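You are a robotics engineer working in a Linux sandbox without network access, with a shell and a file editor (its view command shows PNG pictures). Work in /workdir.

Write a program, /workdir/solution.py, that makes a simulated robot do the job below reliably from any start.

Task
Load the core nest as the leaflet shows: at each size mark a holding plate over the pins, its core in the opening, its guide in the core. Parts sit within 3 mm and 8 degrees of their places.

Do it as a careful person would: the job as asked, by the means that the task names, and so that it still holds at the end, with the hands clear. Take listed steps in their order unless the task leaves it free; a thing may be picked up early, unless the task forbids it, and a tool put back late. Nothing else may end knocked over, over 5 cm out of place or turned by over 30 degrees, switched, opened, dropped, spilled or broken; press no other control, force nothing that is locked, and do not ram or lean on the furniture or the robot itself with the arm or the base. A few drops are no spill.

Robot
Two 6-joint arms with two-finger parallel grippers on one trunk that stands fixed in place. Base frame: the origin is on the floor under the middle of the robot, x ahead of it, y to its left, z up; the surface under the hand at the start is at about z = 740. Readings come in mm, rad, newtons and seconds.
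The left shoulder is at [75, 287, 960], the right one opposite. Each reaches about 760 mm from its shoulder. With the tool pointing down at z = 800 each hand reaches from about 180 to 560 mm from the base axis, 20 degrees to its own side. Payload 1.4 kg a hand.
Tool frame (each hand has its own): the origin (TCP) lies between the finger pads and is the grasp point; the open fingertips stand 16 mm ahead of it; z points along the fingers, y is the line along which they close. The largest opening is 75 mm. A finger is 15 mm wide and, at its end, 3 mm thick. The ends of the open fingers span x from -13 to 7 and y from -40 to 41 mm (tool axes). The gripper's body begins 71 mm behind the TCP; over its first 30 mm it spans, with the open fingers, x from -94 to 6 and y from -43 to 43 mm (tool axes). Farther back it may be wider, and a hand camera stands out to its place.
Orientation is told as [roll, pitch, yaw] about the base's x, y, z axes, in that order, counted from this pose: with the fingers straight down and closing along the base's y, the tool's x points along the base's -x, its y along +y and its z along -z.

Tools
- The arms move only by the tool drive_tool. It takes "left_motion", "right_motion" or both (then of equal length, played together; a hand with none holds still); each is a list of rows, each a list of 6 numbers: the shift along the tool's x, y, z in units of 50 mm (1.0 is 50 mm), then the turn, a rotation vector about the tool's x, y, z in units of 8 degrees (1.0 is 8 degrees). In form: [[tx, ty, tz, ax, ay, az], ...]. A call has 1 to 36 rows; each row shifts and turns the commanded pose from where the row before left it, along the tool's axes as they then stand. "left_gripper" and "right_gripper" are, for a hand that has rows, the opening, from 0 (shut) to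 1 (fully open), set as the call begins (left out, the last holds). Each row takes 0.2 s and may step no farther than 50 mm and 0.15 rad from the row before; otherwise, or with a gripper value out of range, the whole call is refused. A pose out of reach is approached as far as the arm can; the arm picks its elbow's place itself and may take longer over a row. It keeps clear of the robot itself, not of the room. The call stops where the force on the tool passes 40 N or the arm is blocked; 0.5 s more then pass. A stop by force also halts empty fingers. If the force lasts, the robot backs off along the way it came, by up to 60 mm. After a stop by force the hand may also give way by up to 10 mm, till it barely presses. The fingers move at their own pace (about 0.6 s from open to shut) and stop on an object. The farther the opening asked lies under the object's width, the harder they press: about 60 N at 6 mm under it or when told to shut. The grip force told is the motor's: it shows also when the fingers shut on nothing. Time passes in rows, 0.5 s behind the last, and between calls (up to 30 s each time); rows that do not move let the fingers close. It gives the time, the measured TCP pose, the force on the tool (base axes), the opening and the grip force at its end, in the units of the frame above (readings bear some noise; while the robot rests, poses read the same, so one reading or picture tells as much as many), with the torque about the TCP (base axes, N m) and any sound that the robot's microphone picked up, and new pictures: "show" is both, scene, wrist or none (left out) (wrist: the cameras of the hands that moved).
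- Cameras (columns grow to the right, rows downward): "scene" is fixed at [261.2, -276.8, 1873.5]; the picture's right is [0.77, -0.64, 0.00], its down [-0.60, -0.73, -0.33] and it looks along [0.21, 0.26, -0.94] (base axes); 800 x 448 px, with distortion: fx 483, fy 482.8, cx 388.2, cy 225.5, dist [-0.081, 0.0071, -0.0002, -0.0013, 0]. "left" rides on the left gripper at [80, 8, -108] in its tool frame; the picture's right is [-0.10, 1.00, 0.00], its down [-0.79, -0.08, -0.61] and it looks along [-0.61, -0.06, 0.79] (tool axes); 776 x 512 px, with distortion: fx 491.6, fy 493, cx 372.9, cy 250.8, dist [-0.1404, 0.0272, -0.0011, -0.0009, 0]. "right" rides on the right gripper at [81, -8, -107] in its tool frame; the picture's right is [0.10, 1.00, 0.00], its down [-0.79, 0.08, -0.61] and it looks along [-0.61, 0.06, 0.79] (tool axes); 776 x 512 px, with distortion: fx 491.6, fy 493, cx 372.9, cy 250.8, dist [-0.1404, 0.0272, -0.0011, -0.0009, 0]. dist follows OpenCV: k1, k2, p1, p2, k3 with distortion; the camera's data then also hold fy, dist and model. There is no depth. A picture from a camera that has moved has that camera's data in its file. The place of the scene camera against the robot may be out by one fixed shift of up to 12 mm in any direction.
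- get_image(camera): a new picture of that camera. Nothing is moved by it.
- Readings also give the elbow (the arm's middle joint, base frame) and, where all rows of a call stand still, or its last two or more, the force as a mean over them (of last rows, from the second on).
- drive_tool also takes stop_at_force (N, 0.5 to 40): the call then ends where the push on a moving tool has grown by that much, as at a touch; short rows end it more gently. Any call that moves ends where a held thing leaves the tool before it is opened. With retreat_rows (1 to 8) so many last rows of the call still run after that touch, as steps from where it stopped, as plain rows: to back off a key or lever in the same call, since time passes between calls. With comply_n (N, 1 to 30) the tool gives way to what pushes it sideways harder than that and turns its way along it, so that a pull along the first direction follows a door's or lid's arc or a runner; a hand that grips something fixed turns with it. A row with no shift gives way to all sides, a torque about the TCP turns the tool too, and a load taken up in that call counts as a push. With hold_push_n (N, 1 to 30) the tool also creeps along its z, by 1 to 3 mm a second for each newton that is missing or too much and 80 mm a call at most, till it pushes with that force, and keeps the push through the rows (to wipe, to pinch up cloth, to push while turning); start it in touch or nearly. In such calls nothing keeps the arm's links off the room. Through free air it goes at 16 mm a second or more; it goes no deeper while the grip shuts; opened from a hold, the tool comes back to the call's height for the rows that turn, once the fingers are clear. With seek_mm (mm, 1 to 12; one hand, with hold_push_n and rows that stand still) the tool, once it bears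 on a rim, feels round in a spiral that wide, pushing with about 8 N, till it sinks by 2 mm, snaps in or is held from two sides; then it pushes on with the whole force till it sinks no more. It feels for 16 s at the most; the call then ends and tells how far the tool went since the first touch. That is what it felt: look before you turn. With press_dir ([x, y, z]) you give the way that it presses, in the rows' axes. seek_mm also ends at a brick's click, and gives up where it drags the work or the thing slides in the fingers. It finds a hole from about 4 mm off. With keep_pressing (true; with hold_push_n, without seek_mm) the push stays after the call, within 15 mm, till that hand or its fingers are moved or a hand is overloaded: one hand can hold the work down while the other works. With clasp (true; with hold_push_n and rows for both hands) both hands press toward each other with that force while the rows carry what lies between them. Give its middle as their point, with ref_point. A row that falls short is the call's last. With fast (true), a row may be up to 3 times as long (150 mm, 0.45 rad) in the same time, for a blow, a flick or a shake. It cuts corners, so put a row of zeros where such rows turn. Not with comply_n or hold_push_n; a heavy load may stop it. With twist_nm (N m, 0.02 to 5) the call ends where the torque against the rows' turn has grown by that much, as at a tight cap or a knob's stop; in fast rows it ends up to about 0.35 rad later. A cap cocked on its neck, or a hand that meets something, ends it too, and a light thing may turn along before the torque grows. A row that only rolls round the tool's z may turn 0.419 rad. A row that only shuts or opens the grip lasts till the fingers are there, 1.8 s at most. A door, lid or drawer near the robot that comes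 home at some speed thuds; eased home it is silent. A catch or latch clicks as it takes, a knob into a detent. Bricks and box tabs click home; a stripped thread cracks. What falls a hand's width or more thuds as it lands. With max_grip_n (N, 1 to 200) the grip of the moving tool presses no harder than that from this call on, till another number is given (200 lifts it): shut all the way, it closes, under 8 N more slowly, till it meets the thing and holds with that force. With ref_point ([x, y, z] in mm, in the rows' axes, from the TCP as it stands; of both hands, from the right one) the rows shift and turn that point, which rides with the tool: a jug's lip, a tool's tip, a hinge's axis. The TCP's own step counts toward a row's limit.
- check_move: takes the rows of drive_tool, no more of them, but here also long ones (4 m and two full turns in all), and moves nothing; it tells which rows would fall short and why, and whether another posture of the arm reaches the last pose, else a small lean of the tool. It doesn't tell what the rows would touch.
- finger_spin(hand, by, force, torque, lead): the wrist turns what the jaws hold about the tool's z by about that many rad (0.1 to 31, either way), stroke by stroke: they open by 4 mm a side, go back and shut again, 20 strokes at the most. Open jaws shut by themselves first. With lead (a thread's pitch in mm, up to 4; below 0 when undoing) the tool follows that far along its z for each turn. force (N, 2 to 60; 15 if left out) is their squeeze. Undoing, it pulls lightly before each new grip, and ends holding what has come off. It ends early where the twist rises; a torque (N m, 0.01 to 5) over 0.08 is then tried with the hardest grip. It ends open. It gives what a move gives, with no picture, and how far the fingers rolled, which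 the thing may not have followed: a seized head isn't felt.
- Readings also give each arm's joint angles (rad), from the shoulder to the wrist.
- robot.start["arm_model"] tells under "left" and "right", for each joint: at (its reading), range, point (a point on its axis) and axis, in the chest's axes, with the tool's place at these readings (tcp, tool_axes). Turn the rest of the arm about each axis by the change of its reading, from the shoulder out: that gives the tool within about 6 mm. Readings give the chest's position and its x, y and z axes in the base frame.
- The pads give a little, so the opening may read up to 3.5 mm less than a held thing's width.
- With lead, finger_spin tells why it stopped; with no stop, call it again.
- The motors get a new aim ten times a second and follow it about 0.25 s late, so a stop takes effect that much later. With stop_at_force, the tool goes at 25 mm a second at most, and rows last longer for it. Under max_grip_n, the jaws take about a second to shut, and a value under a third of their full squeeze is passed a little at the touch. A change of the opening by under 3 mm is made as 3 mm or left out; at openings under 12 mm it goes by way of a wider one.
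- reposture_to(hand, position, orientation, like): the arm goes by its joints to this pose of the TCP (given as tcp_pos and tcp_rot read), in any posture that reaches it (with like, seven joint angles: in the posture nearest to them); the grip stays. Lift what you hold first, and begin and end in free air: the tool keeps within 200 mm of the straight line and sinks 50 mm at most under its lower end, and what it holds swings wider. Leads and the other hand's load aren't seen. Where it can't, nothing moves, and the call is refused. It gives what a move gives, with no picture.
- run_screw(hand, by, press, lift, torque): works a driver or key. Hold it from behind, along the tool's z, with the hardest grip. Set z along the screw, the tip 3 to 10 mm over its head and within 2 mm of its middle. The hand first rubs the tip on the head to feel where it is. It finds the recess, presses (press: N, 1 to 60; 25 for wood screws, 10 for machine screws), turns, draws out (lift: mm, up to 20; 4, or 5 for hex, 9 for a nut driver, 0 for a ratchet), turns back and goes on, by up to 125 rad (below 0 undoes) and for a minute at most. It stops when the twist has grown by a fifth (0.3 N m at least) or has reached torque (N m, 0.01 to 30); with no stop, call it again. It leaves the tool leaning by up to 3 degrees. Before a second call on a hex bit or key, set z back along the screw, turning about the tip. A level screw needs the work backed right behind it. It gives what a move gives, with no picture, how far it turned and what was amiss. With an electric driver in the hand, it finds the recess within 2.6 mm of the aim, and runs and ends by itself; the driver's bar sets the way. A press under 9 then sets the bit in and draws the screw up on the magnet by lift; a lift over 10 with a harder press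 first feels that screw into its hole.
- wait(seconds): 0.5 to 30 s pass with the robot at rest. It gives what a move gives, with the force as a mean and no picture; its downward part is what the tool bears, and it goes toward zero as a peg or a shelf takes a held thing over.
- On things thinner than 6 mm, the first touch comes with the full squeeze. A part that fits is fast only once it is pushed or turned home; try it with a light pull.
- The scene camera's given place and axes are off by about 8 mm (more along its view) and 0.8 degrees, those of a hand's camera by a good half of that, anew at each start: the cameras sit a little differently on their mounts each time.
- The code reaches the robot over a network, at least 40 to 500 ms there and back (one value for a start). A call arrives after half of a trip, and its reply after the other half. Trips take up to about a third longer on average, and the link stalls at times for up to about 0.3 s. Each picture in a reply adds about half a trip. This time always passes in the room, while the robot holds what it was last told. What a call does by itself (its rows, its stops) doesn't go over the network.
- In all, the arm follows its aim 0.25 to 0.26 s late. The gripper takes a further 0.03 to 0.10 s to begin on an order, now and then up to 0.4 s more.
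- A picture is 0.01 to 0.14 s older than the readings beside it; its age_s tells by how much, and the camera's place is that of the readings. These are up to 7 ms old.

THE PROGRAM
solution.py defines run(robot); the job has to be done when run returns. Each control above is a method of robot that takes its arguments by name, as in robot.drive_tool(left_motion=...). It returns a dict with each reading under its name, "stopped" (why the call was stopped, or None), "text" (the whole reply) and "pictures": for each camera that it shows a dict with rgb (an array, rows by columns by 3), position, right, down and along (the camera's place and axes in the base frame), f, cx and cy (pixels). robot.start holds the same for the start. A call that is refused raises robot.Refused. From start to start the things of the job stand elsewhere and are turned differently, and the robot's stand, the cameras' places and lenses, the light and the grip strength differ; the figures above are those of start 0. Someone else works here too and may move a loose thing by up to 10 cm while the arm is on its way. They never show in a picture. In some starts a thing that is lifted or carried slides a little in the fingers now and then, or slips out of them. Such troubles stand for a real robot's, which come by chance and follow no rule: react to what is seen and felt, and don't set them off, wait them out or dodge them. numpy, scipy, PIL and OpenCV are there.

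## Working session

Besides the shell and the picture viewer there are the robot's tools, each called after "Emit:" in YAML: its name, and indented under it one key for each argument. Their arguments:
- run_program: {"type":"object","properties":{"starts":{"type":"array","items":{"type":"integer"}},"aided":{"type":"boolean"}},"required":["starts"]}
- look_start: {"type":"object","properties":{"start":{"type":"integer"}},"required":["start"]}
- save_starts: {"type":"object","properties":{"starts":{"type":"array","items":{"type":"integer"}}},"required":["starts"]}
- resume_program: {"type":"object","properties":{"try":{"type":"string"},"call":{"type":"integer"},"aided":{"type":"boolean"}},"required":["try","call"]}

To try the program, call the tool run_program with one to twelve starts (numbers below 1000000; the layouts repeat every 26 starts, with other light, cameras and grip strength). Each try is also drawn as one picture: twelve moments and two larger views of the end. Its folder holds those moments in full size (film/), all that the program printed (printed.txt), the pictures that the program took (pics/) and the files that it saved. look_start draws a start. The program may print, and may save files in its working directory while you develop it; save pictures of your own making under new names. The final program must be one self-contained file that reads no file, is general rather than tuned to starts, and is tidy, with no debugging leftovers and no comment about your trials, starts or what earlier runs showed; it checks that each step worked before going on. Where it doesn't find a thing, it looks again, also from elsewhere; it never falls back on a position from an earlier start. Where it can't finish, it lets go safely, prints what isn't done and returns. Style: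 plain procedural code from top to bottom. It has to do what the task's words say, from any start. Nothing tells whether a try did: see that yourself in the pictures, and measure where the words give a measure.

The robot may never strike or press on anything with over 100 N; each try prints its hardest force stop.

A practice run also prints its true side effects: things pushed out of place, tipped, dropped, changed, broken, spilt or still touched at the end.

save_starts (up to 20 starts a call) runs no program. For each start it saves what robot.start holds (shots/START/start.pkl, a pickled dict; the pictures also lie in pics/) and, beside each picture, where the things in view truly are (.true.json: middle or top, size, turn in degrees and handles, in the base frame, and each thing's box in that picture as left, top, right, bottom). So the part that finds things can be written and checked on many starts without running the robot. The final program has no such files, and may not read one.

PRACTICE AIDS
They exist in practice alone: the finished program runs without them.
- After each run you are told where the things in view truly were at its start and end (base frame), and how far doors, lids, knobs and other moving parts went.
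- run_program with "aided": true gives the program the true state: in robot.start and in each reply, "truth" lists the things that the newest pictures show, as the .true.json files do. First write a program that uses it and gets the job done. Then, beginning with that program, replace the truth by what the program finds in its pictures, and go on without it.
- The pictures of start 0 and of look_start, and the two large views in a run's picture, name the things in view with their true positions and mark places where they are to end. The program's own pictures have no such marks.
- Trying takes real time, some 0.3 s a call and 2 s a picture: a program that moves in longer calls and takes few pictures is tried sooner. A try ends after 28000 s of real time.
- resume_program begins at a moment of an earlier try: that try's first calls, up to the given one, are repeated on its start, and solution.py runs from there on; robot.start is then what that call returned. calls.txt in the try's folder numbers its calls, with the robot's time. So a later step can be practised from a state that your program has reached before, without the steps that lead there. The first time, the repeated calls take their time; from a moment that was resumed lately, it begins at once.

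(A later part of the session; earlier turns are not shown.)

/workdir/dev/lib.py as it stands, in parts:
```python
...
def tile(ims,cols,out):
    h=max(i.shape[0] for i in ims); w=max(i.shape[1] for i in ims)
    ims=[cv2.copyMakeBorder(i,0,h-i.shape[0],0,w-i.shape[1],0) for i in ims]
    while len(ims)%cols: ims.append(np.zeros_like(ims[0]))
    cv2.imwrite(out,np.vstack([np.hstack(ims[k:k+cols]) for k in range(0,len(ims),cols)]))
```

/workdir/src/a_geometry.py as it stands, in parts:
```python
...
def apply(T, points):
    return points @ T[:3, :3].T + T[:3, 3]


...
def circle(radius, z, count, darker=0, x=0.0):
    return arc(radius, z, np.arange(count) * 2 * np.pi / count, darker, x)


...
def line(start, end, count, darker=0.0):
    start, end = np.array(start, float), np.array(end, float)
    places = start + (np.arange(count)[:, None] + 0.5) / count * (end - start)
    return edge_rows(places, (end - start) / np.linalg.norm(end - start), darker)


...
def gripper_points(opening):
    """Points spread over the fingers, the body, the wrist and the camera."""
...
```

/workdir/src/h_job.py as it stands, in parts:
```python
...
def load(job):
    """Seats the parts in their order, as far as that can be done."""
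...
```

```bash
cd /workdir; cat src/e_find.py src/f_plan.py
```

```text
# ---------------------------------------------------------------- finding the parts

LEVELS = {"plate": (TABLE + STAND_HEIGHT, TABLE), "core": (TABLE,), "guide": (TABLE,)}
FALLEN = {"plate": ((0, 12, 25), (12, 35, 58)),  # tilts in degrees, heights of the middle
          "core": ((0, 20, 90), (20, 40, 60)),
          "guide": ((0, 45, 79, 120), (18, 40, 62))}
IN_HAND = np.array([3 * DEG, 3 * DEG, 4 * DEG, 3, 3, 3])  # how far a held part may have shifted

# Places to look at, from the nest: first where the parts are laid out, then all around.
LEFT_PLACES = ((0, 380), (0, 260), (0, 480), (100, 380), (-130, 330), (-130, 120))
RIGHT_PLACES = ((-130, -300), (40, -320), (-110, -470), (60, -470), (-170, -90), (190, -360),
                (-220, -400), (-60, -220), (0, -580))
# Looks for a part that was lost: the place, from where it was last, the distance and the turn.
LOOKS_AFTER_LOSS = ((0, 0, 290, 0), (0, 0, 330, 60), (0, 0, 330, -60), (-160, 0, 330, 0),
                    (-80, 150, 330, 40), (-80, -150, 330, -40), (80, 150, 330, -40),
                    (80, -150, 330, 40), (140, 0, 330, 60), (140, 0, 330, -60))


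def base_of(name):
    """The thing that a part is seated on."""
    kind, size = name
    return NEST if kind == "plate" else (KINDS[KINDS.index(kind) - 1], size)


def seat_of(job, name):
    kind, size = name
    along = (size - 1) * PITCH if kind == "plate" else 0
    return job.things[base_of(name)] @ shift(along, 0, SEAT_Z[kind])


def seat_on(job, name, base, part):
    """A part's seat when its base is at this pose, the way round that is nearest to the part."""
    seat = base @ inv(job.things[base_of(name)]) @ seat_of(job, name)
    turn = yaw_of(inv(seat) @ part)
    if name[0] != "guide":
        turn -= wrap(turn, 2 * np.pi / TURNS[name[0]])
    return turned(seat, turn)


def lose(job, name):
    job.last_places[name] = job.things.pop(name)[:3, 3]
    job.seated.discard(name)


def match_near(view, name, T, span, things):
    return best_match(view, name, [settled(T)], level_shifts(span, min(2, span / 4)), things)


def refit(view, name, T, span, things):
    """Looks for a level thing within this span of a pose. Gives its pose, or None."""
    fit = fit_thing(view, name, match_near(view, name, T, span, things), things)
    return fit.pose if fit.seen else None


def see(job, view, name, span):
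    """Looks for a loose part near its known place. Notes where it is, or that it is not there."""
    T = match_near(view, name, job.things[name], span, job.things)
    fit = fit_loose(view, name, T, job.things, RESTING if is_level(T) else LOOSE)
    if fit.seen:
        job.things[name] = fit.pose
    else:
        lose(job, name)
    return fit.seen


def see_held(job, arm, view, things):
    """Measures how the held part sits in the fingers, also after it has slid in them."""
    name, T = arm.held, view.tool @ arm.in_hand
    fit = fit_thing(view, name, T, things, IN_HAND)
    if fit.quality < 0.66:
        swung = [about(view.tool[:3, 1], view.tool[:3, 3], angle) @ T
                 for angle in np.arange(-30, 31, 5) * DEG]
        slid = grid(np.arange(-14, 15, 1.5), [0], np.arange(-14, 15, 1.5)) @ view.tool[:3, :3].T
        other = fit_thing(view, name, best_match(view, name, swung, slid, {}), things, IN_HAND)
        if other.quality > fit.quality + 0.1:
            fit = other
    if fit.seen:
        arm.in_hand = inv(view.tool) @ fit.pose
    job.things[name] = view.tool @ arm.in_hand


def see_seated(job, view, name):
    """Whether a picture shows a part down on its seat. If so, it is noted as seated."""
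    base, seat = job.things[base_of(name)], seat_of(job, name)
    seen = refit(view, base_of(name), base, 8, {**job.things, name: seat})
    slack = 5.0 if seen is None or name[0] == "plate" else 2.5
    base = base if seen is None else seen
    there = seat_on(job, name, base, seat)
    T = refit(view, name, there, slack, {**job.things, base_of(name): base})
    if T is None or np.abs((inv(there) @ T)[:3, 3]).max() > slack or not is_level(T):
        return False
    job.things[name] = seat
    job.seated.add(name)
    return True


def spot_standing(job, view, name):
    """Looks all over a picture for a part that stands on the table or on the stand."""
    kind = name[0]
    for place in [place for z in LEVELS[kind] for place in likely_spots(view, name, z, 4)]:
        if any(np.linalg.norm(T[:2, 3] - place[:2]) < 20 for T in job.things.values()):
            continue
        fit = fit_upright(view, name, place, job.things)
        if fit.quality > QUALITY[kind] + 0.1 * (kind == "plate") and fit.count >= 44 and all(
                fit_upright(view, (kind, size), place, job.things).quality < fit.quality - 0.08
                for size in range(3) if size != name[1]):
            job.things[name] = fit.pose
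            return True
    return False


def fallen_poses(kind):
    """Ways in which a dropped part may lie, with its middle over the origin."""
    tilts, heights = FALLEN[kind]
    poses = []
    for tilt in tilts:
        headings = {0: [0], 90: range(0, 180, 15)}.get(tilt, range(0, 360, 45 if tilt < 40 else 15))
        yaws = [0] if kind == "guide" else range(0, 90, 18)
        for heading, yaw, height in grid(headings, yaws, heights):
            axes = rot([0, 0, heading * DEG]) @ rot([0, tilt * DEG, 0]) @ rot([0, 0, yaw * DEG])
            poses.append(pose(axes, (0, 0, height)) @ shift(z=-HEIGHT[kind] / 2))
    return poses


def is_plausible(job, view, name, T):
    """Whether a part at T rests on something, and is not a known one of another size."""
    points = apply(T, part_points(name))
    height = points[:, 2].min() - TABLE
    gap = min(distance_to(other, apply(inv(where), points)).min()
              for other, where in job.things.items())
    middle = np.array([0, 0, HEIGHT[name[0]] / 2])
    twins = [project(view, apply(where, middle)) - project(view, apply(T, middle))
             for other, where in job.things.items() if other[0] == name[0]]
    return (height > -8 and gap > -8 and (height < STAND_HEIGHT + 8 or gap < 8)
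            and all(np.linalg.norm(twin) > 12 for twin in twins))


def spot_fallen(job, view, name, place):
    """Looks around a place for a part that may lie at any slant and on other things."""
    poses = [shift(*place + tile) @ T for tile in level_shifts(80, 80) for T in fallen_poses(name[0])]
    fits = [fit_thing(view, name, best_match(view, name, [T], level_shifts(4.5, 1.5), {}), {}, LOOSE)
            for T in matches(view, name, poses, level_shifts(40, 5), {}, 3.5, 60)[:150]]
    fits = [fit_loose(view, name, fit.pose, job.things, LOOSE, 5) for fit in fits if fit.quality > 0.35]
    fits = [fit for fit in fits if fit.quality > 0.62 and fit.support > 40
            and is_plausible(job, view, name, fit.pose)]
    if fits:
        job.things[name] = max(fits, key=lambda fit: fit.support).pose
    return bool(fits)


def confirm(job, name):
    """Looks at a part that was spotted from nearer and from aside. Forgets it if it is not there."""
    T = job.things[name]
    for turn in (30 * DEG, -30 * DEG, 0):
        view = look_at(job, job.arms[int(T[1, 3] < 0)], T[:3, 3], 250, turn)
        if view:
            fit = fit_loose(view, name, match_near(view, name, T, 12, job.things), job.things, LOOSE)
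            if fit.quality > 0.62 and fit.support > 24:
                job.things[name] = fit.pose
                return
    del job.things[name]


def spot(job, view, name, place):
    """Looks for a part in a picture of a place. One that was lost may lie anywhere, anyhow."""
    if name not in job.last_places:
        spot_standing(job, view, name)
    elif base_of(name) in job.seated and see_seated(job, view, name):
        return
    elif spot_standing(job, view, name) or spot_fallen(job, view, name, place):
        confirm(job, name)


def survey(job, names):
    """Looks from place to place till these parts are all found. Tells whether they are."""
    around = LEFT_PLACES + RIGHT_PLACES if names[0][0] == "plate" else RIGHT_PLACES + LEFT_PLACES
    looks = [(job.last_places[name][:2] + (x, y), distance, turn * DEG)
             for name in names if name in job.last_places
             for x, y, distance, turn in LOOKS_AFTER_LOSS]
    looks += [(place, 330, 0) for place in job.things[NEST][:2, 3] + around]
    for (x, y), distance, turn in looks:
        missing = [name for name in names if name not in job.things]
        place = np.array([x, y, TABLE])
        view = missing and look_at(job, job.arms[int(y < 0)], place, distance, turn)
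        for name in missing if view else ():
            spot(job, view, name, place)
    return all(name in job.things for name in names)


# ---------------------------------------------------------------- planning a transfer

TIP_LEVEL = {"plate": 1.5, "core": 15.5, "guide": 26.5}  # the fingertips over a part's underside
EASY_LEAN = 21 * DEG  # beyond it the camera sees a seat too flatly
DRAG_LENGTH = 80.0
LYING = {"plate": 0.0, "core": 90 * DEG, "guide": 79 * DEG}  # a part's tilt when on its side


def leans(least, most):
    return sorted(np.arange(least, most + 1e-6, 4 * DEG), key=abs)


def ways_round(name, T):
    """The poses in which a part looks as it does at T. A core on its side has no top."""
    count, ways = TURNS[name[0]], [T]
    if name[0] == "core" and is_toppled(T):
        ways.append(T @ pose(DOWN, (0, 0, HEIGHT["core"])))
    return [turned(way, 2 * np.pi * turn / count) for way in ways for turn in range(count)]


def grasps(name, lean):
    """The tool's poses, in a part's frame, for taking it: a plate by a wall, others centrally."""
    height = TIP_LEVEL[name[0]] + 7 * np.cos(lean) + 6.5 * abs(np.sin(lean))
    ways = [(0, 0)]
    if name[0] == "plate":
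        middle = PLATE_RADIUS - grip_width(name) / 2
        ways = grid((90 * DEG, 0), (middle, -middle))
    return [flat((0, 0, height), yaw) @ pose(tool_axes(0, lean), (0, aside, 0)) @ shift(z=-9)
            for yaw, aside in ways]


def has_room(job, name, T, grasp):
    """Whether the open gripper is clear of all else as it takes a part that lies at T."""
    points = gripper_points(grip_width(name) + 12)
    margins = 0.1 * (TIP[2] - points[:, 2])
    points = apply(T @ grasp, points)
    points[:, 2] -= margins
    floor = apply(T, part_points(name))[:, 2].min()
    return points[:, 2].min() > floor + 0.5 and clearance(job, points, [name]) > 1.0


def easiest(job, arm, name, places, grasp):
    """Of these (cost, place) pairs and the ways round, the easiest for an arm with this grasp."""
    options = [(cost + strain(arm, T @ grasp), T)
               for cost, place in places for T in ways_round(name, place)]
    for cost, T in sorted(options, key=lambda option: option[0]):
        if np.isinf(cost):
            break
        cost += strain(arm, lifted(T @ grasp, 35))
        if np.isfinite(cost) and has_room(job, name, T, grasp):
            return cost, T
    return np.inf, None


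def plan_transfer(job, name, source, places, leans):
    """The first of these leans with which a grasp takes a part from its source to a place."""
    for lean in leans:
        plans = []
        for arm in job.arms:
            for grasp in grasps(name, lean):
                cost, start = easiest(job, arm, name, [(0, source)], grasp)
                if np.isfinite(cost):
                    more, end = easiest(job, arm, name, places, grasp)
                    plans.append(SimpleNamespace(arm=arm, grasp=grasp, start=start, end=end,
                                                 lean=lean, cost=cost + more, seating=False))
        best = min(plans, key=lambda plan: plan.cost, default=None)
        if best and np.isfinite(best.cost):
            return best
    return None


def free_spots(job, name, tilt=0.0):
    """Places on the table before the nest where a part can be set down for a new grasp."""
    points, slant = part_points(name), twist([0, tilt, 0, 0, 0, 0])
    z = -NEST_HEIGHT - apply(slant, points)[:, 2].min()
    yaws = range(0, 360, 45) if tilt else range(0, 360 // TURNS[name[0]], 30)
    spots = [job.things[NEST] @ flat((x, y, z), yaw * DEG) @ slant
             for x, y, yaw in grid(range(-200, 201, 50), (-140, -175), yaws)]
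    return [spot for spot in spots if clearance(job, apply(spot, points), [name]) > 18]


def choose_transfer(job, name, most_lean):
    """A plan that takes a part to its seat, or else to a spot from where that is easy."""
    source, seat = settled(job.things[name]), [(0, seat_of(job, name))]
    best = plan_transfer(job, name, seat[0][1], seat, leans(0, 52 * DEG))
    if best is None:
        return None
    plan = plan_transfer(job, name, source, seat, leans(0, max(EASY_LEAN, best.lean + 4 * DEG)))
    if plan:
        plan.seating = True
        return plan
    onward = [(plan_transfer(job, name, spot, seat, leans(0, best.lean + 4 * DEG)), spot)
              for spot in free_spots(job, name)]
    spots = [(plan.cost / 2 + 5 * plan.lean, spot) for plan, spot in onward if plan]
    return plan_transfer(job, name, source, spots,
                         leans(0 if is_level(source) else -48 * DEG, most_lean))


def plan_laying(job, name):
    """A plan that moves a toppled part, still on its side, to where it can be stood up."""
    onward = [(plan_transfer(job, name, spot, [(0, spot)], [-40 * DEG]), spot)
              for spot in free_spots(job, name, LYING[name[0]])]
    spots = [(plan.cost / 2, spot) for plan, spot in onward if plan]
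    return plan_transfer(job, name, job.things[name], spots, leans(32 * DEG, 88 * DEG)[::-1])


def plan_drag(job, name):
    """A way to draw a far core nearer, with the shut fingertips lying on their side in its bore."""
    source = upright(job.things[name])
    arm = min(job.arms, key=lambda arm: np.linalg.norm(source[:3, 3] - arm.points[0]))
    bearing = np.arctan2(*(source[:3, 3] - arm.points[0])[1::-1])
    tip = source[:3, 3] + (0, 0, HEIGHT["core"] - 6)
    for lean, swerve, roll in grid(range(30, 67, 3), (0, 15, -15, 30, -30), (90, -90)) * DEG:
        axes = tool_axes(bearing + swerve, lean) @ rot([0, 0, roll])
        hook = pose(axes, tip - axes @ TIP)
        if not np.isfinite(strain(arm, hook) + strain(arm, lifted(hook, 35))):
            continue
        for turn in np.array([0, 15, -15, 30, -30, 45, -45]) * DEG:
            way = rot([0, 0, bearing + turn]) @ (-DRAG_LENGTH, 0, 0)
            points = np.vstack([apply(hook, gripper_points(0)), apply(source, part_points(name))])
            swept = np.vstack([points + share * way for share in np.linspace(0.1, 1.1, 8)])
            if (abs(turn - swerve) < 20 * DEG and clearance(job, swept, [name]) > 8
                    and np.isfinite(strain(arm, shift(*way) @ hook))):
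                return SimpleNamespace(arm=arm, hook=inv(source) @ hook, way=way)
    return None
```

```bash
cd /workdir; cat src/g_skills.py src/h_job.py
```

```text
# ---------------------------------------------------------------- taking and placing

LIGHT_PUSH, FIRM_PUSH = 15.0, 26.0  # how far the command lies below a part that bears on something


def draw_off(arm):
    move_to(arm, lifted(tool_pose(arm), 45))
    command_afresh(arm)


def release(job, arm):
    """Opens the fingers a little and draws them off upward."""
    job.things[arm.held], arm.held = tool_pose(arm) @ arm.in_hand, None
    relax(arm)
    set_fingers(arm, arm.opening + 10)
    draw_off(arm)


def poised(job, name, grasp, gap):
    """A grasp, raised in the plane of the jaws till its fingertips are this far over the part."""
    part = settled(job.things[name])
    T = part @ grasp
    up = np.array([0, 0, 1]) - T[2, 1] * T[:3, 1]
    tips = apply(T, np.array([[6.5, 0, TIP[2]], [-6.0, 0, TIP[2]]]))
    near = apply(part, part_points(name))[:, 2].max() - tips[:, 2].min()
    return shift(*up / up[2] * (min(near, 30) + gap)) @ T


def pick(job, name, plan):
    """Takes a part and lifts it. Tells whether it is in the hand."""
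    arm, grasp = plan.arm, plan.grasp
    take_turn(job, arm)
    job.things[name] = plan.start
    travel(job, arm, poised(job, name, grasp, 35), grip_width(name) + 14)
    for span, gap in ((14, 10), (4, 4)):
        if not see(job, look(arm), name, span):
            return False
        if np.linalg.norm(untwist(inv(plan.start) @ job.things[name])[:3]) > 25 * DEG:
            return False
        move_to(arm, poised(job, name, grasp, gap), 3.5)
    move_to(arm, settled(job.things[name]) @ grasp, 2.5)
    arm.in_hand = inv(tool_pose(arm)) @ job.things[name]
    arm.in_hand[1, 3] = inv(grasp)[1, 3]  # the fingers centre it
    set_fingers(arm, 0)
    if not is_holding(arm, name):
        lose(job, name)
        set_fingers(arm, max(arm.opening, grip_width(name)) + 10)
        draw_off(arm)
        return False
    arm.held = name
    move_to(arm, lifted(tool_pose(arm), 25), 8)
    see_held(job, arm, look(arm), {})
    return True


def drag(job, name, plan):
    """Draws a core over the table toward the robot."""
    arm = plan.arm
    take_turn(job, arm)
    travel(job, arm, lifted(upright(job.things[name]) @ plan.hook, 45), 0)
    if see(job, look(arm), name, 14):
        hook = upright(job.things[name]) @ plan.hook
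        move_to(arm, lifted(hook, 14), 3)
        move_to(arm, hook)
        arm.pressing = 6.0
        move_to(arm, shift(*plan.way) @ hook, pace=0.3)
        arm.pressing = 0.0
        relax(arm)
        job.things[name] = shift(*(tool_pose(arm) - hook)[:2, 3]) @ job.things[name]
        lose(job, name)
        draw_off(arm)


def set_down(job, arm, place):
    """Puts the held part on the table."""
    name = arm.held
    travel(job, arm, lifted(place @ inv(arm.in_hand), 20))
    see_held(job, arm, look(arm), {})
    move_to(arm, lifted(place @ inv(arm.in_hand), -6), pace=0.25)
    release(job, arm)
    job.things[name][:3, :3] = place[:3, :3]
    see(job, look(arm), name, 10)


def lower_onto(arm, seat, rim):
    """Steps the held part down, steering it till it is past the rim, then presses it home."""
    move_to(arm, lifted(seat @ inv(arm.in_hand), rim + 5))
    for _ in range(20):
        part = tool_pose(arm) @ arm.in_hand
        offset, height = (part - seat)[:2, 3], (part - seat)[2, 3]
        aside = np.linalg.norm(offset)
        if aside > 7 or height < rim - 5:
            break
        down = np.clip((FIRM_PUSH if aside < 1.5 else LIGHT_PUSH) - push_of(arm), -2, 2.5)
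        turn = about(np.array([0, 0, 1]), part[:3, 3], 0.5 * yaw_of(inv(part) @ seat))
        nudge(arm, shift(*np.clip(-0.6 * offset, -1.5, 1.5), -down) @ turn)
    if height >= rim - 5 or aside > 4:
        return False
    for push in (LIGHT_PUSH, FIRM_PUSH):
        height = (tool_pose(arm) @ arm.in_hand - seat)[2, 3]
        steps = int((height + push - push_of(arm)) / 2)
        if height > 2 and steps > 0:
            nudge(arm, shift(z=-2), steps)
    return True


def insert(job, arm, end):
    """Steers the held part onto its seat, seeing the two in one picture, and lets go."""
    name, below = arm.held, base_of(arm.held)
    rim = RIM_Z[name[0]] - SEAT_Z[name[0]]
    travel(job, arm, lifted(end @ inv(arm.in_hand), rim + 25))
    base, sighted = job.things[below], below == NEST
    for _ in range(4):
        for span in (10, 5):
            view = look(arm)
            see_held(job, arm, view, {below: base})
            seen = refit(view, below, base, span, job.things)
            if seen is not None:
                base, sighted = seen, True
            seat = seat_on(job, name, base, job.things[name])
            if span == 10:
                move_to(arm, lifted(seat @ inv(arm.in_hand), rim + 12), 4)
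        if not sighted:
            return lose(job, below)
        if lower_onto(arm, seat, rim):
            release(job, arm)
            if not see_seated(job, look(arm), name):
                lose(job, name)
            return
        move_to(arm, lifted(tool_pose(arm), 25))


# ---------------------------------------------------------------- the job

PARTS = [(kind, size) for kind in KINDS for size in range(3)]
MOST_STEPS = 14  # for one part


def clear_hand(job, arm):
    """Gets a hand empty and clear after a step that went wrong."""
    name, arm.pressing = arm.held, 0.0
    if name and not is_holding(arm, name):
        job.things[name], arm.held = tool_pose(arm) @ arm.in_hand, None
        lose(job, name)
    if arm.upset:
        arm.upset = False
        command_afresh(arm)
        if not arm.held:
            draw_off(arm)
    if arm.held:
        spots = [(9 * tilt, spot) for tilt in (0, LYING[name[0]])
                 for spot in free_spots(job, name, tilt)]
        spot = easiest(job, arm, name, spots, inv(arm.in_hand))[1]
        if spot is not None:
            return set_down(job, arm, spot)
        move_to(arm, lifted(tool_pose(arm), -20), pace=0.25)
        release(job, arm)
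        lose(job, name)


def attempt(job, step, *arguments):
    """Runs a step with both hands empty, and again after a mishap. Gives its result."""
    for _ in range(3):
        try:
            for arm in job.arms:
                clear_hand(job, arm)
            return step(job, *arguments)
        except Mishap:
            continue
    return False


def advance(job, name):
    """Takes the next step toward seating a part."""
    if name not in job.things:
        if not survey(job, [name]):
            job.steps[name] += MOST_STEPS // 2
        return
    plan = choose_transfer(job, name, 36 * DEG)
    if plan is None and name[0] == "core" and is_level(job.things[name]):
        pull = plan_drag(job, name)
        if pull:
            return drag(job, name, pull)
    plan = plan or choose_transfer(job, name, 56 * DEG)
    if plan is None and is_toppled(job.things[name]):
        plan = plan_laying(job, name)
    if plan is None:
        lose(job, name)
    elif pick(job, name, plan):
        (insert if plan.seating else set_down)(job, plan.arm, plan.end)


def load(job):
    """Seats the parts in their order, as far as that can be done."""
    while True:
        due = [name for name in PARTS if name not in job.seated and base_of(name) in job.seated
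               and job.steps[name] < MOST_STEPS]
        if not due:
            return
        job.steps[due[0]] += 1
        attempt(job, advance, due[0])


def inspect(job, name):
    """Looks at a seated part from above. If it no longer shows on its seat, it counts as lost."""
    place = job.things[name][:3, 3]
    view = look_at(job, job.arms[int(place[1] < 0)], place, 240)
    if view and not see_seated(job, view, name):
        lose(job, name)


def run(robot):
    job = SimpleNamespace(arms=[make_arm(robot, hand) for hand in HANDS], working=None, things={},
                          last_places={}, seated={NEST}, steps=dict.fromkeys(PARTS, 0))
    if (all(attempt(job, calibrate_camera, arm) for arm in job.arms) and attempt(job, search_nest)
            and all(attempt(job, calibrate_arm, arm) for arm in job.arms)):
        attempt(job, survey, PARTS[3:])
        attempt(job, survey, PARTS[:3])
        load(job)
        for name in PARTS[6:]:
            if name in job.seated:
                attempt(job, inspect, name)
        load(job)
    if job.working:
        attempt(job, park, job.working)
    for kind, size in PARTS:
        if (kind, size) not in job.seated:
            print(f"Not done: the {SIZES[size]} {kind} is not seated.")
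```

```bash
cd /workdir; cat dev/debug.py dev/x9.py dev/x10.py dev/lib.py dev/show.py dev/notes.sh; cat tmp/cov.py
```

```text
# ================================================================ development only
import pickle, time, traceback
np.set_printoptions(precision=1, suppress=True, linewidth=200)
LOG = []; STATE = SimpleNamespace(call=0, t=0.0, view=0, quiet=0, job=None)
NOTES = open('notes.txt', 'w')
def say(*a):
    print('[%d %.0fs]' % (STATE.call, STATE.t), *a, flush=True, file=NOTES)
    if str(a[0]).startswith(('NOT', 'SURVEY', 'PICK', 'END', '!')): print('[%d]' % STATE.call, ' '.join(map(str, a))[:130], flush=True)
def fmt(T): return None if T is None else '%s yaw %.1f tilt %.1f' % (T[:3, 3], yaw_of(T) / DEG, tilt_of(T) / DEG)
def lastq(name):
    f = [l for l in LOG[-40:] if l[0] == 'fit' and l[2] == name]
    return 'q %.2f/%d' % f[-1][-2:] if f else 'q -'
class Spy:
    def __init__(self, robot): self.robot = robot; self.start = robot.start; self.Refused = robot.Refused
    def __getattr__(self, name):
        def call(**kw):
            r = getattr(self.robot, name)(**kw)
            STATE.call += 1; STATE.t = r.get('time', STATE.t)
            for p in (r.get('pictures') or {}).values(): p['call'] = STATE.call
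            LOG.append(('call', STATE.call, name, dict(kw), {k: v for k, v in r.items() if k != 'pictures'}))
            extra = [l for l in r['text'].split('\n') if l and not l.startswith(('left_', 'right_', 'left joints', 'right joints', 'chest', 'time', 'stops so', 'truth'))]
            if name != 'get_image' and (extra or r.get('stopped')): say('NOTE', name, extra)
            return r
        return call
def hook(name):
    def deco(f):
        orig = globals()[name]; globals()[name] = lambda *a, **k: f(orig, *a, **k)
    return deco
@hook('make_view')
def _(orig, picture, tool, mount, opening):
    v = orig(picture, tool, mount, opening); STATE.view += 1; v.id = STATE.view
    LOG.append(('view', v.id, picture.get('call', 0), 'left' if mount[1, 3] > 0 else 'right', {k: x for k, x in picture.items() if k != 'rgb'}, tool, mount, opening))
    return v
@hook('fit_thing')
def _(orig, view, name, T, things, *a, **k):
    f = orig(view, name, T, things, *a, **k)
    LOG.append(('fit', view.id, name, T, dict(things), a, k, f.pose, f.quality, f.count))
    return f
@hook('drive')
def _(orig, arm, path, *a, **k):
    q0 = arm.joints; r = orig(arm, path, *a, **k)
    LOG.append(('drive', STATE.call, arm.hand, q0, np.array(path), arm.joints, arm.command, sag(arm, arm.joints), arm.held, tool_pose(arm)[:3, 3] - tool_pose(arm, path[-1])[:3, 3]))
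    return r
@hook('find_fingers')
def _(orig, arm, picture):
    m, q = orig(arm, picture); say('fingers', arm.hand, m[:3, 3], '%.2f' % q); return m, q
@hook('calibrate_arm')
def _(orig, job, arm):
    STATE.job = job; r = orig(job, arm); e = arm.errors
    gaps = np.array([untwist(inv(job.things[NEST]) @ tool_pose(arm, j) @ n) for j, n in arm.sightings])
    say('calibrated', arm.hand, len(gaps), 'rms', np.sqrt((gaps[:, 3:] ** 2).mean(0)), 'errors', e[:3], e[3:11] / DEG, e[11:], 'nest', job.things[NEST][:2, 3]); return r
@hook('spot')
def _(orig, job, view, name, place):
    orig(job, view, name, place)
    if name in job.things: say('spotted', name, fmt(job.things[name]), qof(job.things[name]))
    elif name in job.last_places: say('  not in view', view.picture['call'], place)
def qof(T):
    q = [l for l in LOG if l[0] == 'fit' and l[7] is T]
    return 'q %.2f/%d' % q[-1][-2:] if q else ''
@hook('confirm')
def _(orig, job, name):
    say('  candidate', name, fmt(job.things[name]), qof(job.things[name])); orig(job, name)
    if name not in job.things: say('NOT CONFIRMED', name, lastq(name))
@hook('plan_laying')
def _(orig, job, name):
    p = orig(job, name); say('LAY', name, p and (p.arm.hand, round(p.lean / DEG), p.end[:2, 3])); return p
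@hook('survey')
def _(orig, job, names):
    r = orig(job, names)
    if not r: say('SURVEY MISSED', [n for n in names if n not in job.things])
    return r
@hook('lose')
def _(orig, job, name):
    say('lost', name, fmt(job.things[name])); return orig(job, name)
@hook('expect')
def _(orig, arm, ok):
    if not ok: say('! mishap', arm.hand, arm.held, arm.opening, arm.reply['stopped'], tool_pose(arm)[:3, 3])
    return orig(arm, ok)
@hook('choose_transfer')
def _(orig, job, name, most):
    t = time.process_time(); p = orig(job, name, most); say('PLAN', name, p and (p.arm.hand, round(p.lean / DEG), p.seating, p.end[:2, 3]), '%.1fs' % (time.process_time() - t)); return p
@hook('plan_drag')
def _(orig, job, name):
    p = orig(job, name); say('DRAG', name, fmt(job.things[name]), p and (p.arm.hand, 'lean %.0f' % (np.arccos(-p.hook[2, 2]) / DEG), p.way)); return p
@hook('see')
def _(orig, job, view, name, span):
    r = orig(job, view, name, span)
    if not r: say('NOT SEEN', name, span, lastq(name))
    elif not is_level(job.things[name]): say('  seen', fmt(job.things[name]), lastq(name))
    return r
@hook('see_held')
def _(orig, job, arm, view, things):
    before = arm.in_hand; orig(job, arm, view, things); d = untwist(arm.in_hand @ inv(before)); d[3:] = arm.in_hand[:3, 3] - before[:3, 3]
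    if arm.in_hand is before: say('HELD NOT SEEN', lastq(arm.held))
    elif np.abs(d[3:]).max() > 2.5 or np.abs(d[:3]).max() > 3 * DEG: say('HELD SHIFTED', d[3:], d[:3] / DEG, lastq(arm.held))
@hook('pick')
def _(orig, job, name, plan):
    r = orig(job, name, plan)
    if r: d = untwist(plan.grasp @ plan.arm.in_hand); say('  picked', plan.arm.opening, d[3:], d[:3] / DEG, lastq(name))
    else: say('PICK FAILED', plan.arm.opening)
    return r
@hook('nudge')
def _(orig, arm, change, count=1):
    orig(arm, change, count); T = tool_pose(arm) @ arm.in_hand
    LOG.append(('nudge', STATE.call, (T - STATE.seat)[:3, 3], untwist(inv(STATE.seat) @ T)[:3] / DEG, count))
@hook('lower_onto')
def _(orig, arm, seat, rim):
    n = len(LOG); STATE.seat = seat; name = arm.held; q = lastq(name), lastq(base_of(name)), 'base', (seat - seat_of(STATE.job, name))[:3, 3]
    r = orig(arm, seat, rim); D = [l for l in LOG[n:] if l[0] == 'nudge']
    say('  lowered' if r else 'NOT LOWERED', len(D), *q, 'end', (tool_pose(arm) @ arm.in_hand - seat)[:3, 3], 'F', arm.reply[arm.hand + '_wrist_force'])
    say('     path', *['%.1f,%.1f,%.0f' % (*l[2][:2], l[2][2] - rim) for l in D])
    return r
@hook('see_seated')
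def _(orig, job, view, name):
    r = orig(job, view, name); F = {l[2]: l for l in LOG if l[0] == 'fit' and l[1] == view.id}
    g = inv(F[base_of(name)][7] @ inv(job.things[base_of(name)]) @ seat_of(job, name)) @ F[name][7]; d = '%s tilt %.1f' % (g[:3, 3], tilt_of(g) / DEG)
    say('SEATED' if r else 'NOT SEATED' if name in job.things else 'not at seat', name, d, lastq(name), lastq(base_of(name))); return r
@hook('run')
def _(orig, robot):
    try: orig(Spy(robot))
    except Exception: traceback.print_exc(file=__import__('sys').stdout)
    say('END cpu %.0f' % time.process_time())
    pickle.dump(LOG, open('log.pkl', 'wb'))
# deliberate drops, then the normal recovery
STATE.dropped = set(); STATE.rng = None
@hook('advance')
def _(orig, job, name):
    if STATE.rng is None: STATE.rng = np.random.default_rng(int(job.arms[0].robot.start['pictures']['left']['rgb'].sum()))
    rng = STATE.rng
    if name in STATE.dropped or name not in job.things: return orig(job, name)
    STATE.dropped.add(name)
    if rng.random() > {'plate': 0.3, 'core': 0.6, 'guide': 0.4}[name[0]]: return orig(job, name)
    src = settled(job.things[name]); nest = job.things[NEST]; plan = None
    lay = name[0] != 'plate' and rng.random() < 0.55
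    for _ in range(25):
        if lay:
            T = nest @ flat((rng.uniform(-150, 420), rng.uniform(-210, 40), 0), rng.uniform(0, 6.3)) @ twist([0, LYING[name[0]], 0, 0, 0, 0])
            T = lifted(T, TABLE + 6 - apply(T, part_points(name))[:, 2].min())
            if clearance(job, apply(T, part_points(name)), [name]) < 5: continue
        else:
            side = -1 if name[0] == 'plate' else 1
            T = nest @ flat((side * rng.uniform(-100, 330), rng.uniform(-120, 10), 0), rng.uniform(0, 6.3))
            T[2, 3] = TRAVEL_LEVEL + 20
        plan = plan_transfer(job, name, src, [(0, T)], leans(-48 * DEG if lay else 0, 56 * DEG))
        if plan: break
    if plan is None or not pick(job, name, plan): return
    arm = plan.arm
    travel(job, arm, plan.end @ inv(arm.in_hand))
    job.things[name], arm.held = tool_pose(arm) @ arm.in_hand, None
    say('! DROP', name, 'laid' if lay else 'high', fmt(job.things[name]))
    set_fingers(arm, arm.opening + 10); lose(job, name); draw_off(arm)
# probes the robot's body with check_move
def run(robot):
    job = SimpleNamespace(arms=[make_arm(robot, hand) for hand in HANDS], working=None, things={})
    for arm in job.arms: command_afresh(arm); park(job, arm); arm.keep_off = np.full(2, np.inf)
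    rng = np.random.default_rng(int(robot.start['pictures']['left']['rgb'].sum())); out = []
    for arm in job.arms:
        side = np.sign(arm.points[0, 1]); here = forward(arm, arm.command); n = 0
        while n < 250:
            P = np.array([rng.uniform(140, 290), side * rng.uniform(-150, 600), rng.uniform(760, 1000)]); toward = P - arm.points[0]
            T = pose(tool_axes(np.arctan2(toward[1], toward[0]) + rng.uniform(-70, 70) * DEG, rng.uniform(-40, 45) * DEG), P)
            if not np.isfinite(strain(arm, T)): continue
            q = joints_for(arm, T); far = q.copy(); far[1:4] = (0.6, 1.3, 0.7)
            Q = list(np.linspace(arm.command, far, 5)[1:]) + list(np.linspace(far, q, 9)[1:])
            r = robot.check_move(**{arm.hand + '_motion': rows_along(here, [forward(arm, j) for j in Q])}); n += 1
            out.append((arm.hand, [forward(arm, j) for j in Q], Q, r['text']))
            if n < 4: print(r['text'])
    pickle.dump(out, open('probe.pkl', 'wb'))
import pickle,glob,sys,time,json,os
exec(''.join(open(f).read() for f in sorted(glob.glob('/workdir/src/*.py'))))
np.set_printoptions(precision=1, suppress=True, linewidth=200)
def load(run):
    run=run if run.startswith('runs') else 'runs/'+run
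    L=pickle.load(open(run+'/log.pkl','rb')); return run,L
def get_view(run,L,vid=None,call=None):
    for l in L:
        if l[0]=='view' and (l[1]==vid or l[2]==call): rec=l
    _,i,c,hand,pic,tool,mount,op=rec
    pic=dict(pic); shots=[l[1] for l in L if l[0]=='call' and (l[2]=='get_image' or l[3].get('show'))]
    files=[f for f in sorted(glob.glob(run+'/pics/*.png'),key=lambda f:int(os.path.basename(f).split('_')[0])) if '/000_' not in f]
    pic['rgb']=cv2.imread(files[shots.index(c)] if c else f'{run}/pics/000_{hand}.png')[...,::-1].copy()
    v=make_view(pic,tool,mount,op); v.id=i; v.call=c; v.hand=hand; return v
def draw(view,fits,scale=2,box=None,gain=None):
    im=view.picture['rgb'][...,::-1].astype(np.float32); im=np.clip(im*(gain or 170/np.percentile(im,85)),0,255).astype(np.uint8)
    im=cv2.resize(im,None,fx=scale,fy=scale,interpolation=cv2.INTER_CUBIC)
    for name,T,things,foot in fits:
        e=visible_edges(view,name,T,things)
        if not len(e): continue
        px,n,off,found=measure_edges(view,T,e,3)
        for p,o,f in zip(px,off,found):
            col=(0,255,0) if f and abs(o)<.7 else (0,200,255) if f else (0,0,255)
            cv2.circle(im,tuple(np.round((p+.5)*scale*16-8).astype(int)),int(16*1.2),col,-1,cv2.LINE_AA,4)
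    if box: im=im[box[1]*scale:box[3]*scale,box[0]*scale:box[2]*scale]
    im=im.copy(); cv2.putText(im,'call %d'%view.call,(5,15),0,0.5,(0,255,255),1)
    return im
def last_fits(L,vid,minq=0):
    F={}
    for l in L:
        if l[0]=='fit' and l[1]==vid and l[8]>=minq: F[l[2]]=(l[2],l[7],l[4],True)
    return list(F.values())
def tile(ims,cols,out):
    h=max(i.shape[0] for i in ims); w=max(i.shape[1] for i in ims)
    ims=[cv2.copyMakeBorder(i,0,h-i.shape[0],0,w-i.shape[1],0) for i in ims]
    while len(ims)%cols: ims.append(np.zeros_like(ims[0]))
    cv2.imwrite(out,np.vstack([np.hstack(ims[k:k+cols]) for k in range(0,len(ims),cols)]))
# show.py run scale cols [box=l,t,r,b] calls...
exec(open('/workdir/dev/lib.py').read())
run,L=load(sys.argv[1]); sc=int(sys.argv[2]); cols=int(sys.argv[3]); A=sys.argv[4:]; box=None; raw=False
if A[0].startswith('box='): box=[int(x) for x in A.pop(0)[4:].split(',')]
if A[0]=='raw': raw=A.pop(0)
ims=[]
for c in A:
    v=get_view(run,L,call=int(c)); ims.append(draw(v,[] if raw else last_fits(L,v.id,.3),sc,box))
tile(ims,cols,'tmp/a.png')
#!/bin/sh
# notes.sh RUN from to
awk -v a=${2:-0} -v b=${3:-9999} '{n=substr($1,2)+0} n>=a && n<=b' /workdir/runs/$1/notes.txt | grep -v "NOTE [a-z_]* \['stops so far" | cut -c1-${W:-210}
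exec(open('/workdir/tmp/t4.py').read().split("if __name__")[0])
def travel(job,arm,T,opening=None): arm.joints=joints_for(arm,T)
def take_turn(job,arm): pass
def look(arm):
    p=dict(arm.robot.start['pictures'][arm.hand]); T=tool_pose(arm)
    return SimpleNamespace(picture=p,tool=T,camera=T@arm.mount,opening=0,yellow=np.zeros((512,776)))
def sees(v,P):
    eye=v.camera[:3,3]; r=P-eye; d=np.linalg.norm(r,axis=1,keepdims=True)
    near=eye+(r/d)[:,None]*np.arange(60,220,3.)[:,None]
    return in_frame(v,project(v,P),45)&~inside_gripper(apply(inv(v.tool),near),0,7).any(1)&(d[:,0]<470)&(apply(inv(v.camera),P)[:,2]>0)
if len(sys.argv)>1: exec(sys.argv[1])
ims=[]; W=[world(i) for i in range(26)]
for rep in (11,6,0,13,18,19,10,12):
    job=W[rep]; N=job.things[NEST][:3,3].copy(); same=[w for w in W if np.abs(w.things[NEST][:3,3]-N).max()<5]
    j2=SimpleNamespace(arms=job.arms,things={NEST:job.things[NEST]},working=None)
    G=grid(np.arange(900,150,-5.),np.arange(600,-700,-5.)+N[1],[762]); C=np.zeros(len(G)); V=[]
    PL=grid(range(-240,201,110),range(-600,501,120)); PL=PL[np.argsort(np.linalg.norm(PL-(-50,-340),axis=1))]
    for k,(x,y) in enumerate(N[:2]+PL):
        v=look_at(j2,job.arms[int(y<0)],np.array([x,y,TABLE]),330,0); V.append(v)
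        if v: C+=sees(v,G)
    im=np.array([(0,0,160),(0,140,200),(0,150,0),(90,220,90)],np.uint8)[np.minimum(C,3).astype(int)].reshape(150,260,3); im=cv2.resize(im,None,fx=2,fy=2,interpolation=0)
    P=lambda p:(int((600+N[1]-p[1])/2.5),int((900-p[0])/2.5)); worst=[]; first={}
    for w in same:
        for n,T in w.things.items():
            if n!=NEST:
                cv2.circle(im,P(T[:3,3]),3,(255,255,255),-1); s=[k for k,v in enumerate(V) if v and sees(v,T[None,:3,3]+(0,0,20))[0]]
                first.setdefault(id(w),[]).append(s[0] if s and n[0]!='plate' else 0)
                if len(s)<3: worst.append((W.index(w) if 0 else [k for k,u in enumerate(W) if u is w][0],n,s))
    cv2.rectangle(im,P(N+(-66,214,0)),P(N+(66,-214,0)),(0,0,0),1); cv2.putText(im,str(rep),(5,15),0,0.5,(255,255,255),1); ims.append(im)
    print(rep,'no view',[k for k,v in enumerate(V) if not v],worst,'needed',[max(f)+1 for f in first.values()])
tile(ims,3,'tmp/a.png')
```

```bash
cd /workdir; python3 - <<'E'
import pickle,numpy as np
for s in (0,12,6):
    P=pickle.load(open(f'runs/022_start{s}/probe.pkl','rb'))
    print(s,len(P))
    for p in P[:3]:
        print(p[0],p[3][:600])
E
```

```text
0 500
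left every row is in reach
left every row is in reach
left left hand would fall short: row 12 (row 12: the arm would meet the robot's body; short by 40.0 mm and 0.105 rad; no clear posture reaches the last pose from here)
12 500
left left hand would fall short: row 9, 10, 11, 12 (row 9: the arm would meet the robot's body; short by 36.0 mm and 0.087 rad; no clear posture reaches the last pose from here)
left every row is in reach
left left hand would fall short: row 12 (row 12: the arm would meet the robot's body; short by 9.0 mm and 0.0 rad; no clear posture reaches the last pose from here; it does with the tool turned by [-0.087, 0.227, -0.105] rad about the base axes)
6 500
left every row is in reach
left every row is in reach
left every row is in reach
```

```bash
cd /workdir; cat > tmp/body.py <<'E'
exec(open('/workdir/dev/lib.py').read())
import re
D=[]
for s in (0,12,6):
    for hand,Ts,Q,text in pickle.load(open(f'runs/022_start{s}/probe.pkl','rb')):
        m=re.search(r'fall short: row ([\d, ]+) \(row (\d+): ([^;]*);',text)
        if not m:
            if 'every row' not in text: print(text)
            for T,q in zip(Ts[8:],Q[8:]): D.append((s,hand,T,q,0,''))
        else:
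            first=int(m.group(2))
            for k in range(8,first-1): D.append((s,hand,Ts[k],Q[k],0,''))
            D.append((s,hand,Ts[first-1],Q[first-1],1,m.group(3)))
from collections import Counter
print(Counter((d[0],d[1],d[5]) for d in D))
pickle.dump(D,open('tmp/body.pkl','wb'))
import matplotlib; matplotlib.use('Agg'); import matplotlib.pyplot as plt
fig,ax=plt.subplots(2,3,figsize=(18,11))
for j,s in enumerate((0,12,6)):
  for d in D:
    if d[0]!=s: continue
    P=apply(d[2],gripper_points(0)); k=P[:,0].argmin(); c='r' if d[4] else 'g'
    if P[k,0]>220: continue
    ax[0,j].plot(P[k,1],P[k,0],c+'.',ms=4); ax[1,j].plot(P[k,0],P[k,2],c+'.',ms=4)
plt.tight_layout(); plt.savefig('tmp/a.png',dpi=80)
E
python3 tmp/body.py
```

```text
Counter({(0, 'right', ''): 906, (6, 'right', ''): 900, (0, 'left', ''): 890, (6, 'left', ''): 883, (12, 'right', ''): 878, (12, 'left', ''): 864, (12, 'right', "the arm would meet the robot's body"): 68, (6, 'left', "the arm would meet the robot's body"): 65, (12, 'left', "the arm would meet the robot's body"): 61, (0, 'left', "the arm would meet the robot's body"): 54, (6, 'right', "the arm would meet the robot's body"): 53, (0, 'right', "the arm would meet the robot's body"): 51, (0, 'right', 'the arm would meet the other arm'): 1, (6, 'right', 'the arm would meet the other arm'): 1})Traceback (most recent call last):
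  File "/workdir/tmp/body.py", line 17, in <module>
    import matplotlib; matplotlib.use('Agg'); import matplotlib.pyplot as plt
    ^^^^^^^^^^^^^^^^^
ModuleNotFoundError: No module named 'matplotlib'
```

```bash
cd /workdir; cat > tmp/body2.py <<'E'
exec(open('/workdir/dev/lib.py').read())
D=pickle.load(open('tmp/body.pkl','rb'))
ims=[]
for a,b,ra,rb in ((1,0,(-650,650),(0,240)),(2,0,(700,1250),(0,240))):
    im=np.full((480,1300,3),255,np.uint8)
    f=lambda u,v:(int((u-ra[0])/(ra[1]-ra[0])*1300),int(480-(v-rb[0])/(rb[1]-rb[0])*480))
    for u in range(ra[0],ra[1],50): cv2.line(im,f(u,0),f(u,240),(220,220,220)); cv2.putText(im,str(u),f(u,3),0,.35,(0,0,0))
    for v in range(0,240,20): cv2.line(im,f(ra[0],v),f(ra[1],v),(220,220,220)); cv2.putText(im,str(v),f(ra[0],v),0,.35,(0,0,0))
    for d in sorted(D,key=lambda d:d[4]):
        P=apply(d[2],gripper_points(0)); k=P[:,0].argmin()
        cv2.circle(im,f(P[k,a],P[k,b]),2,(0,0,255) if d[4] else (0,160,0),-1)
    ims.append(im)
tile(ims,1,'tmp/a.png')
E
python3 tmp/body2.py
```

```text
(no output)
```

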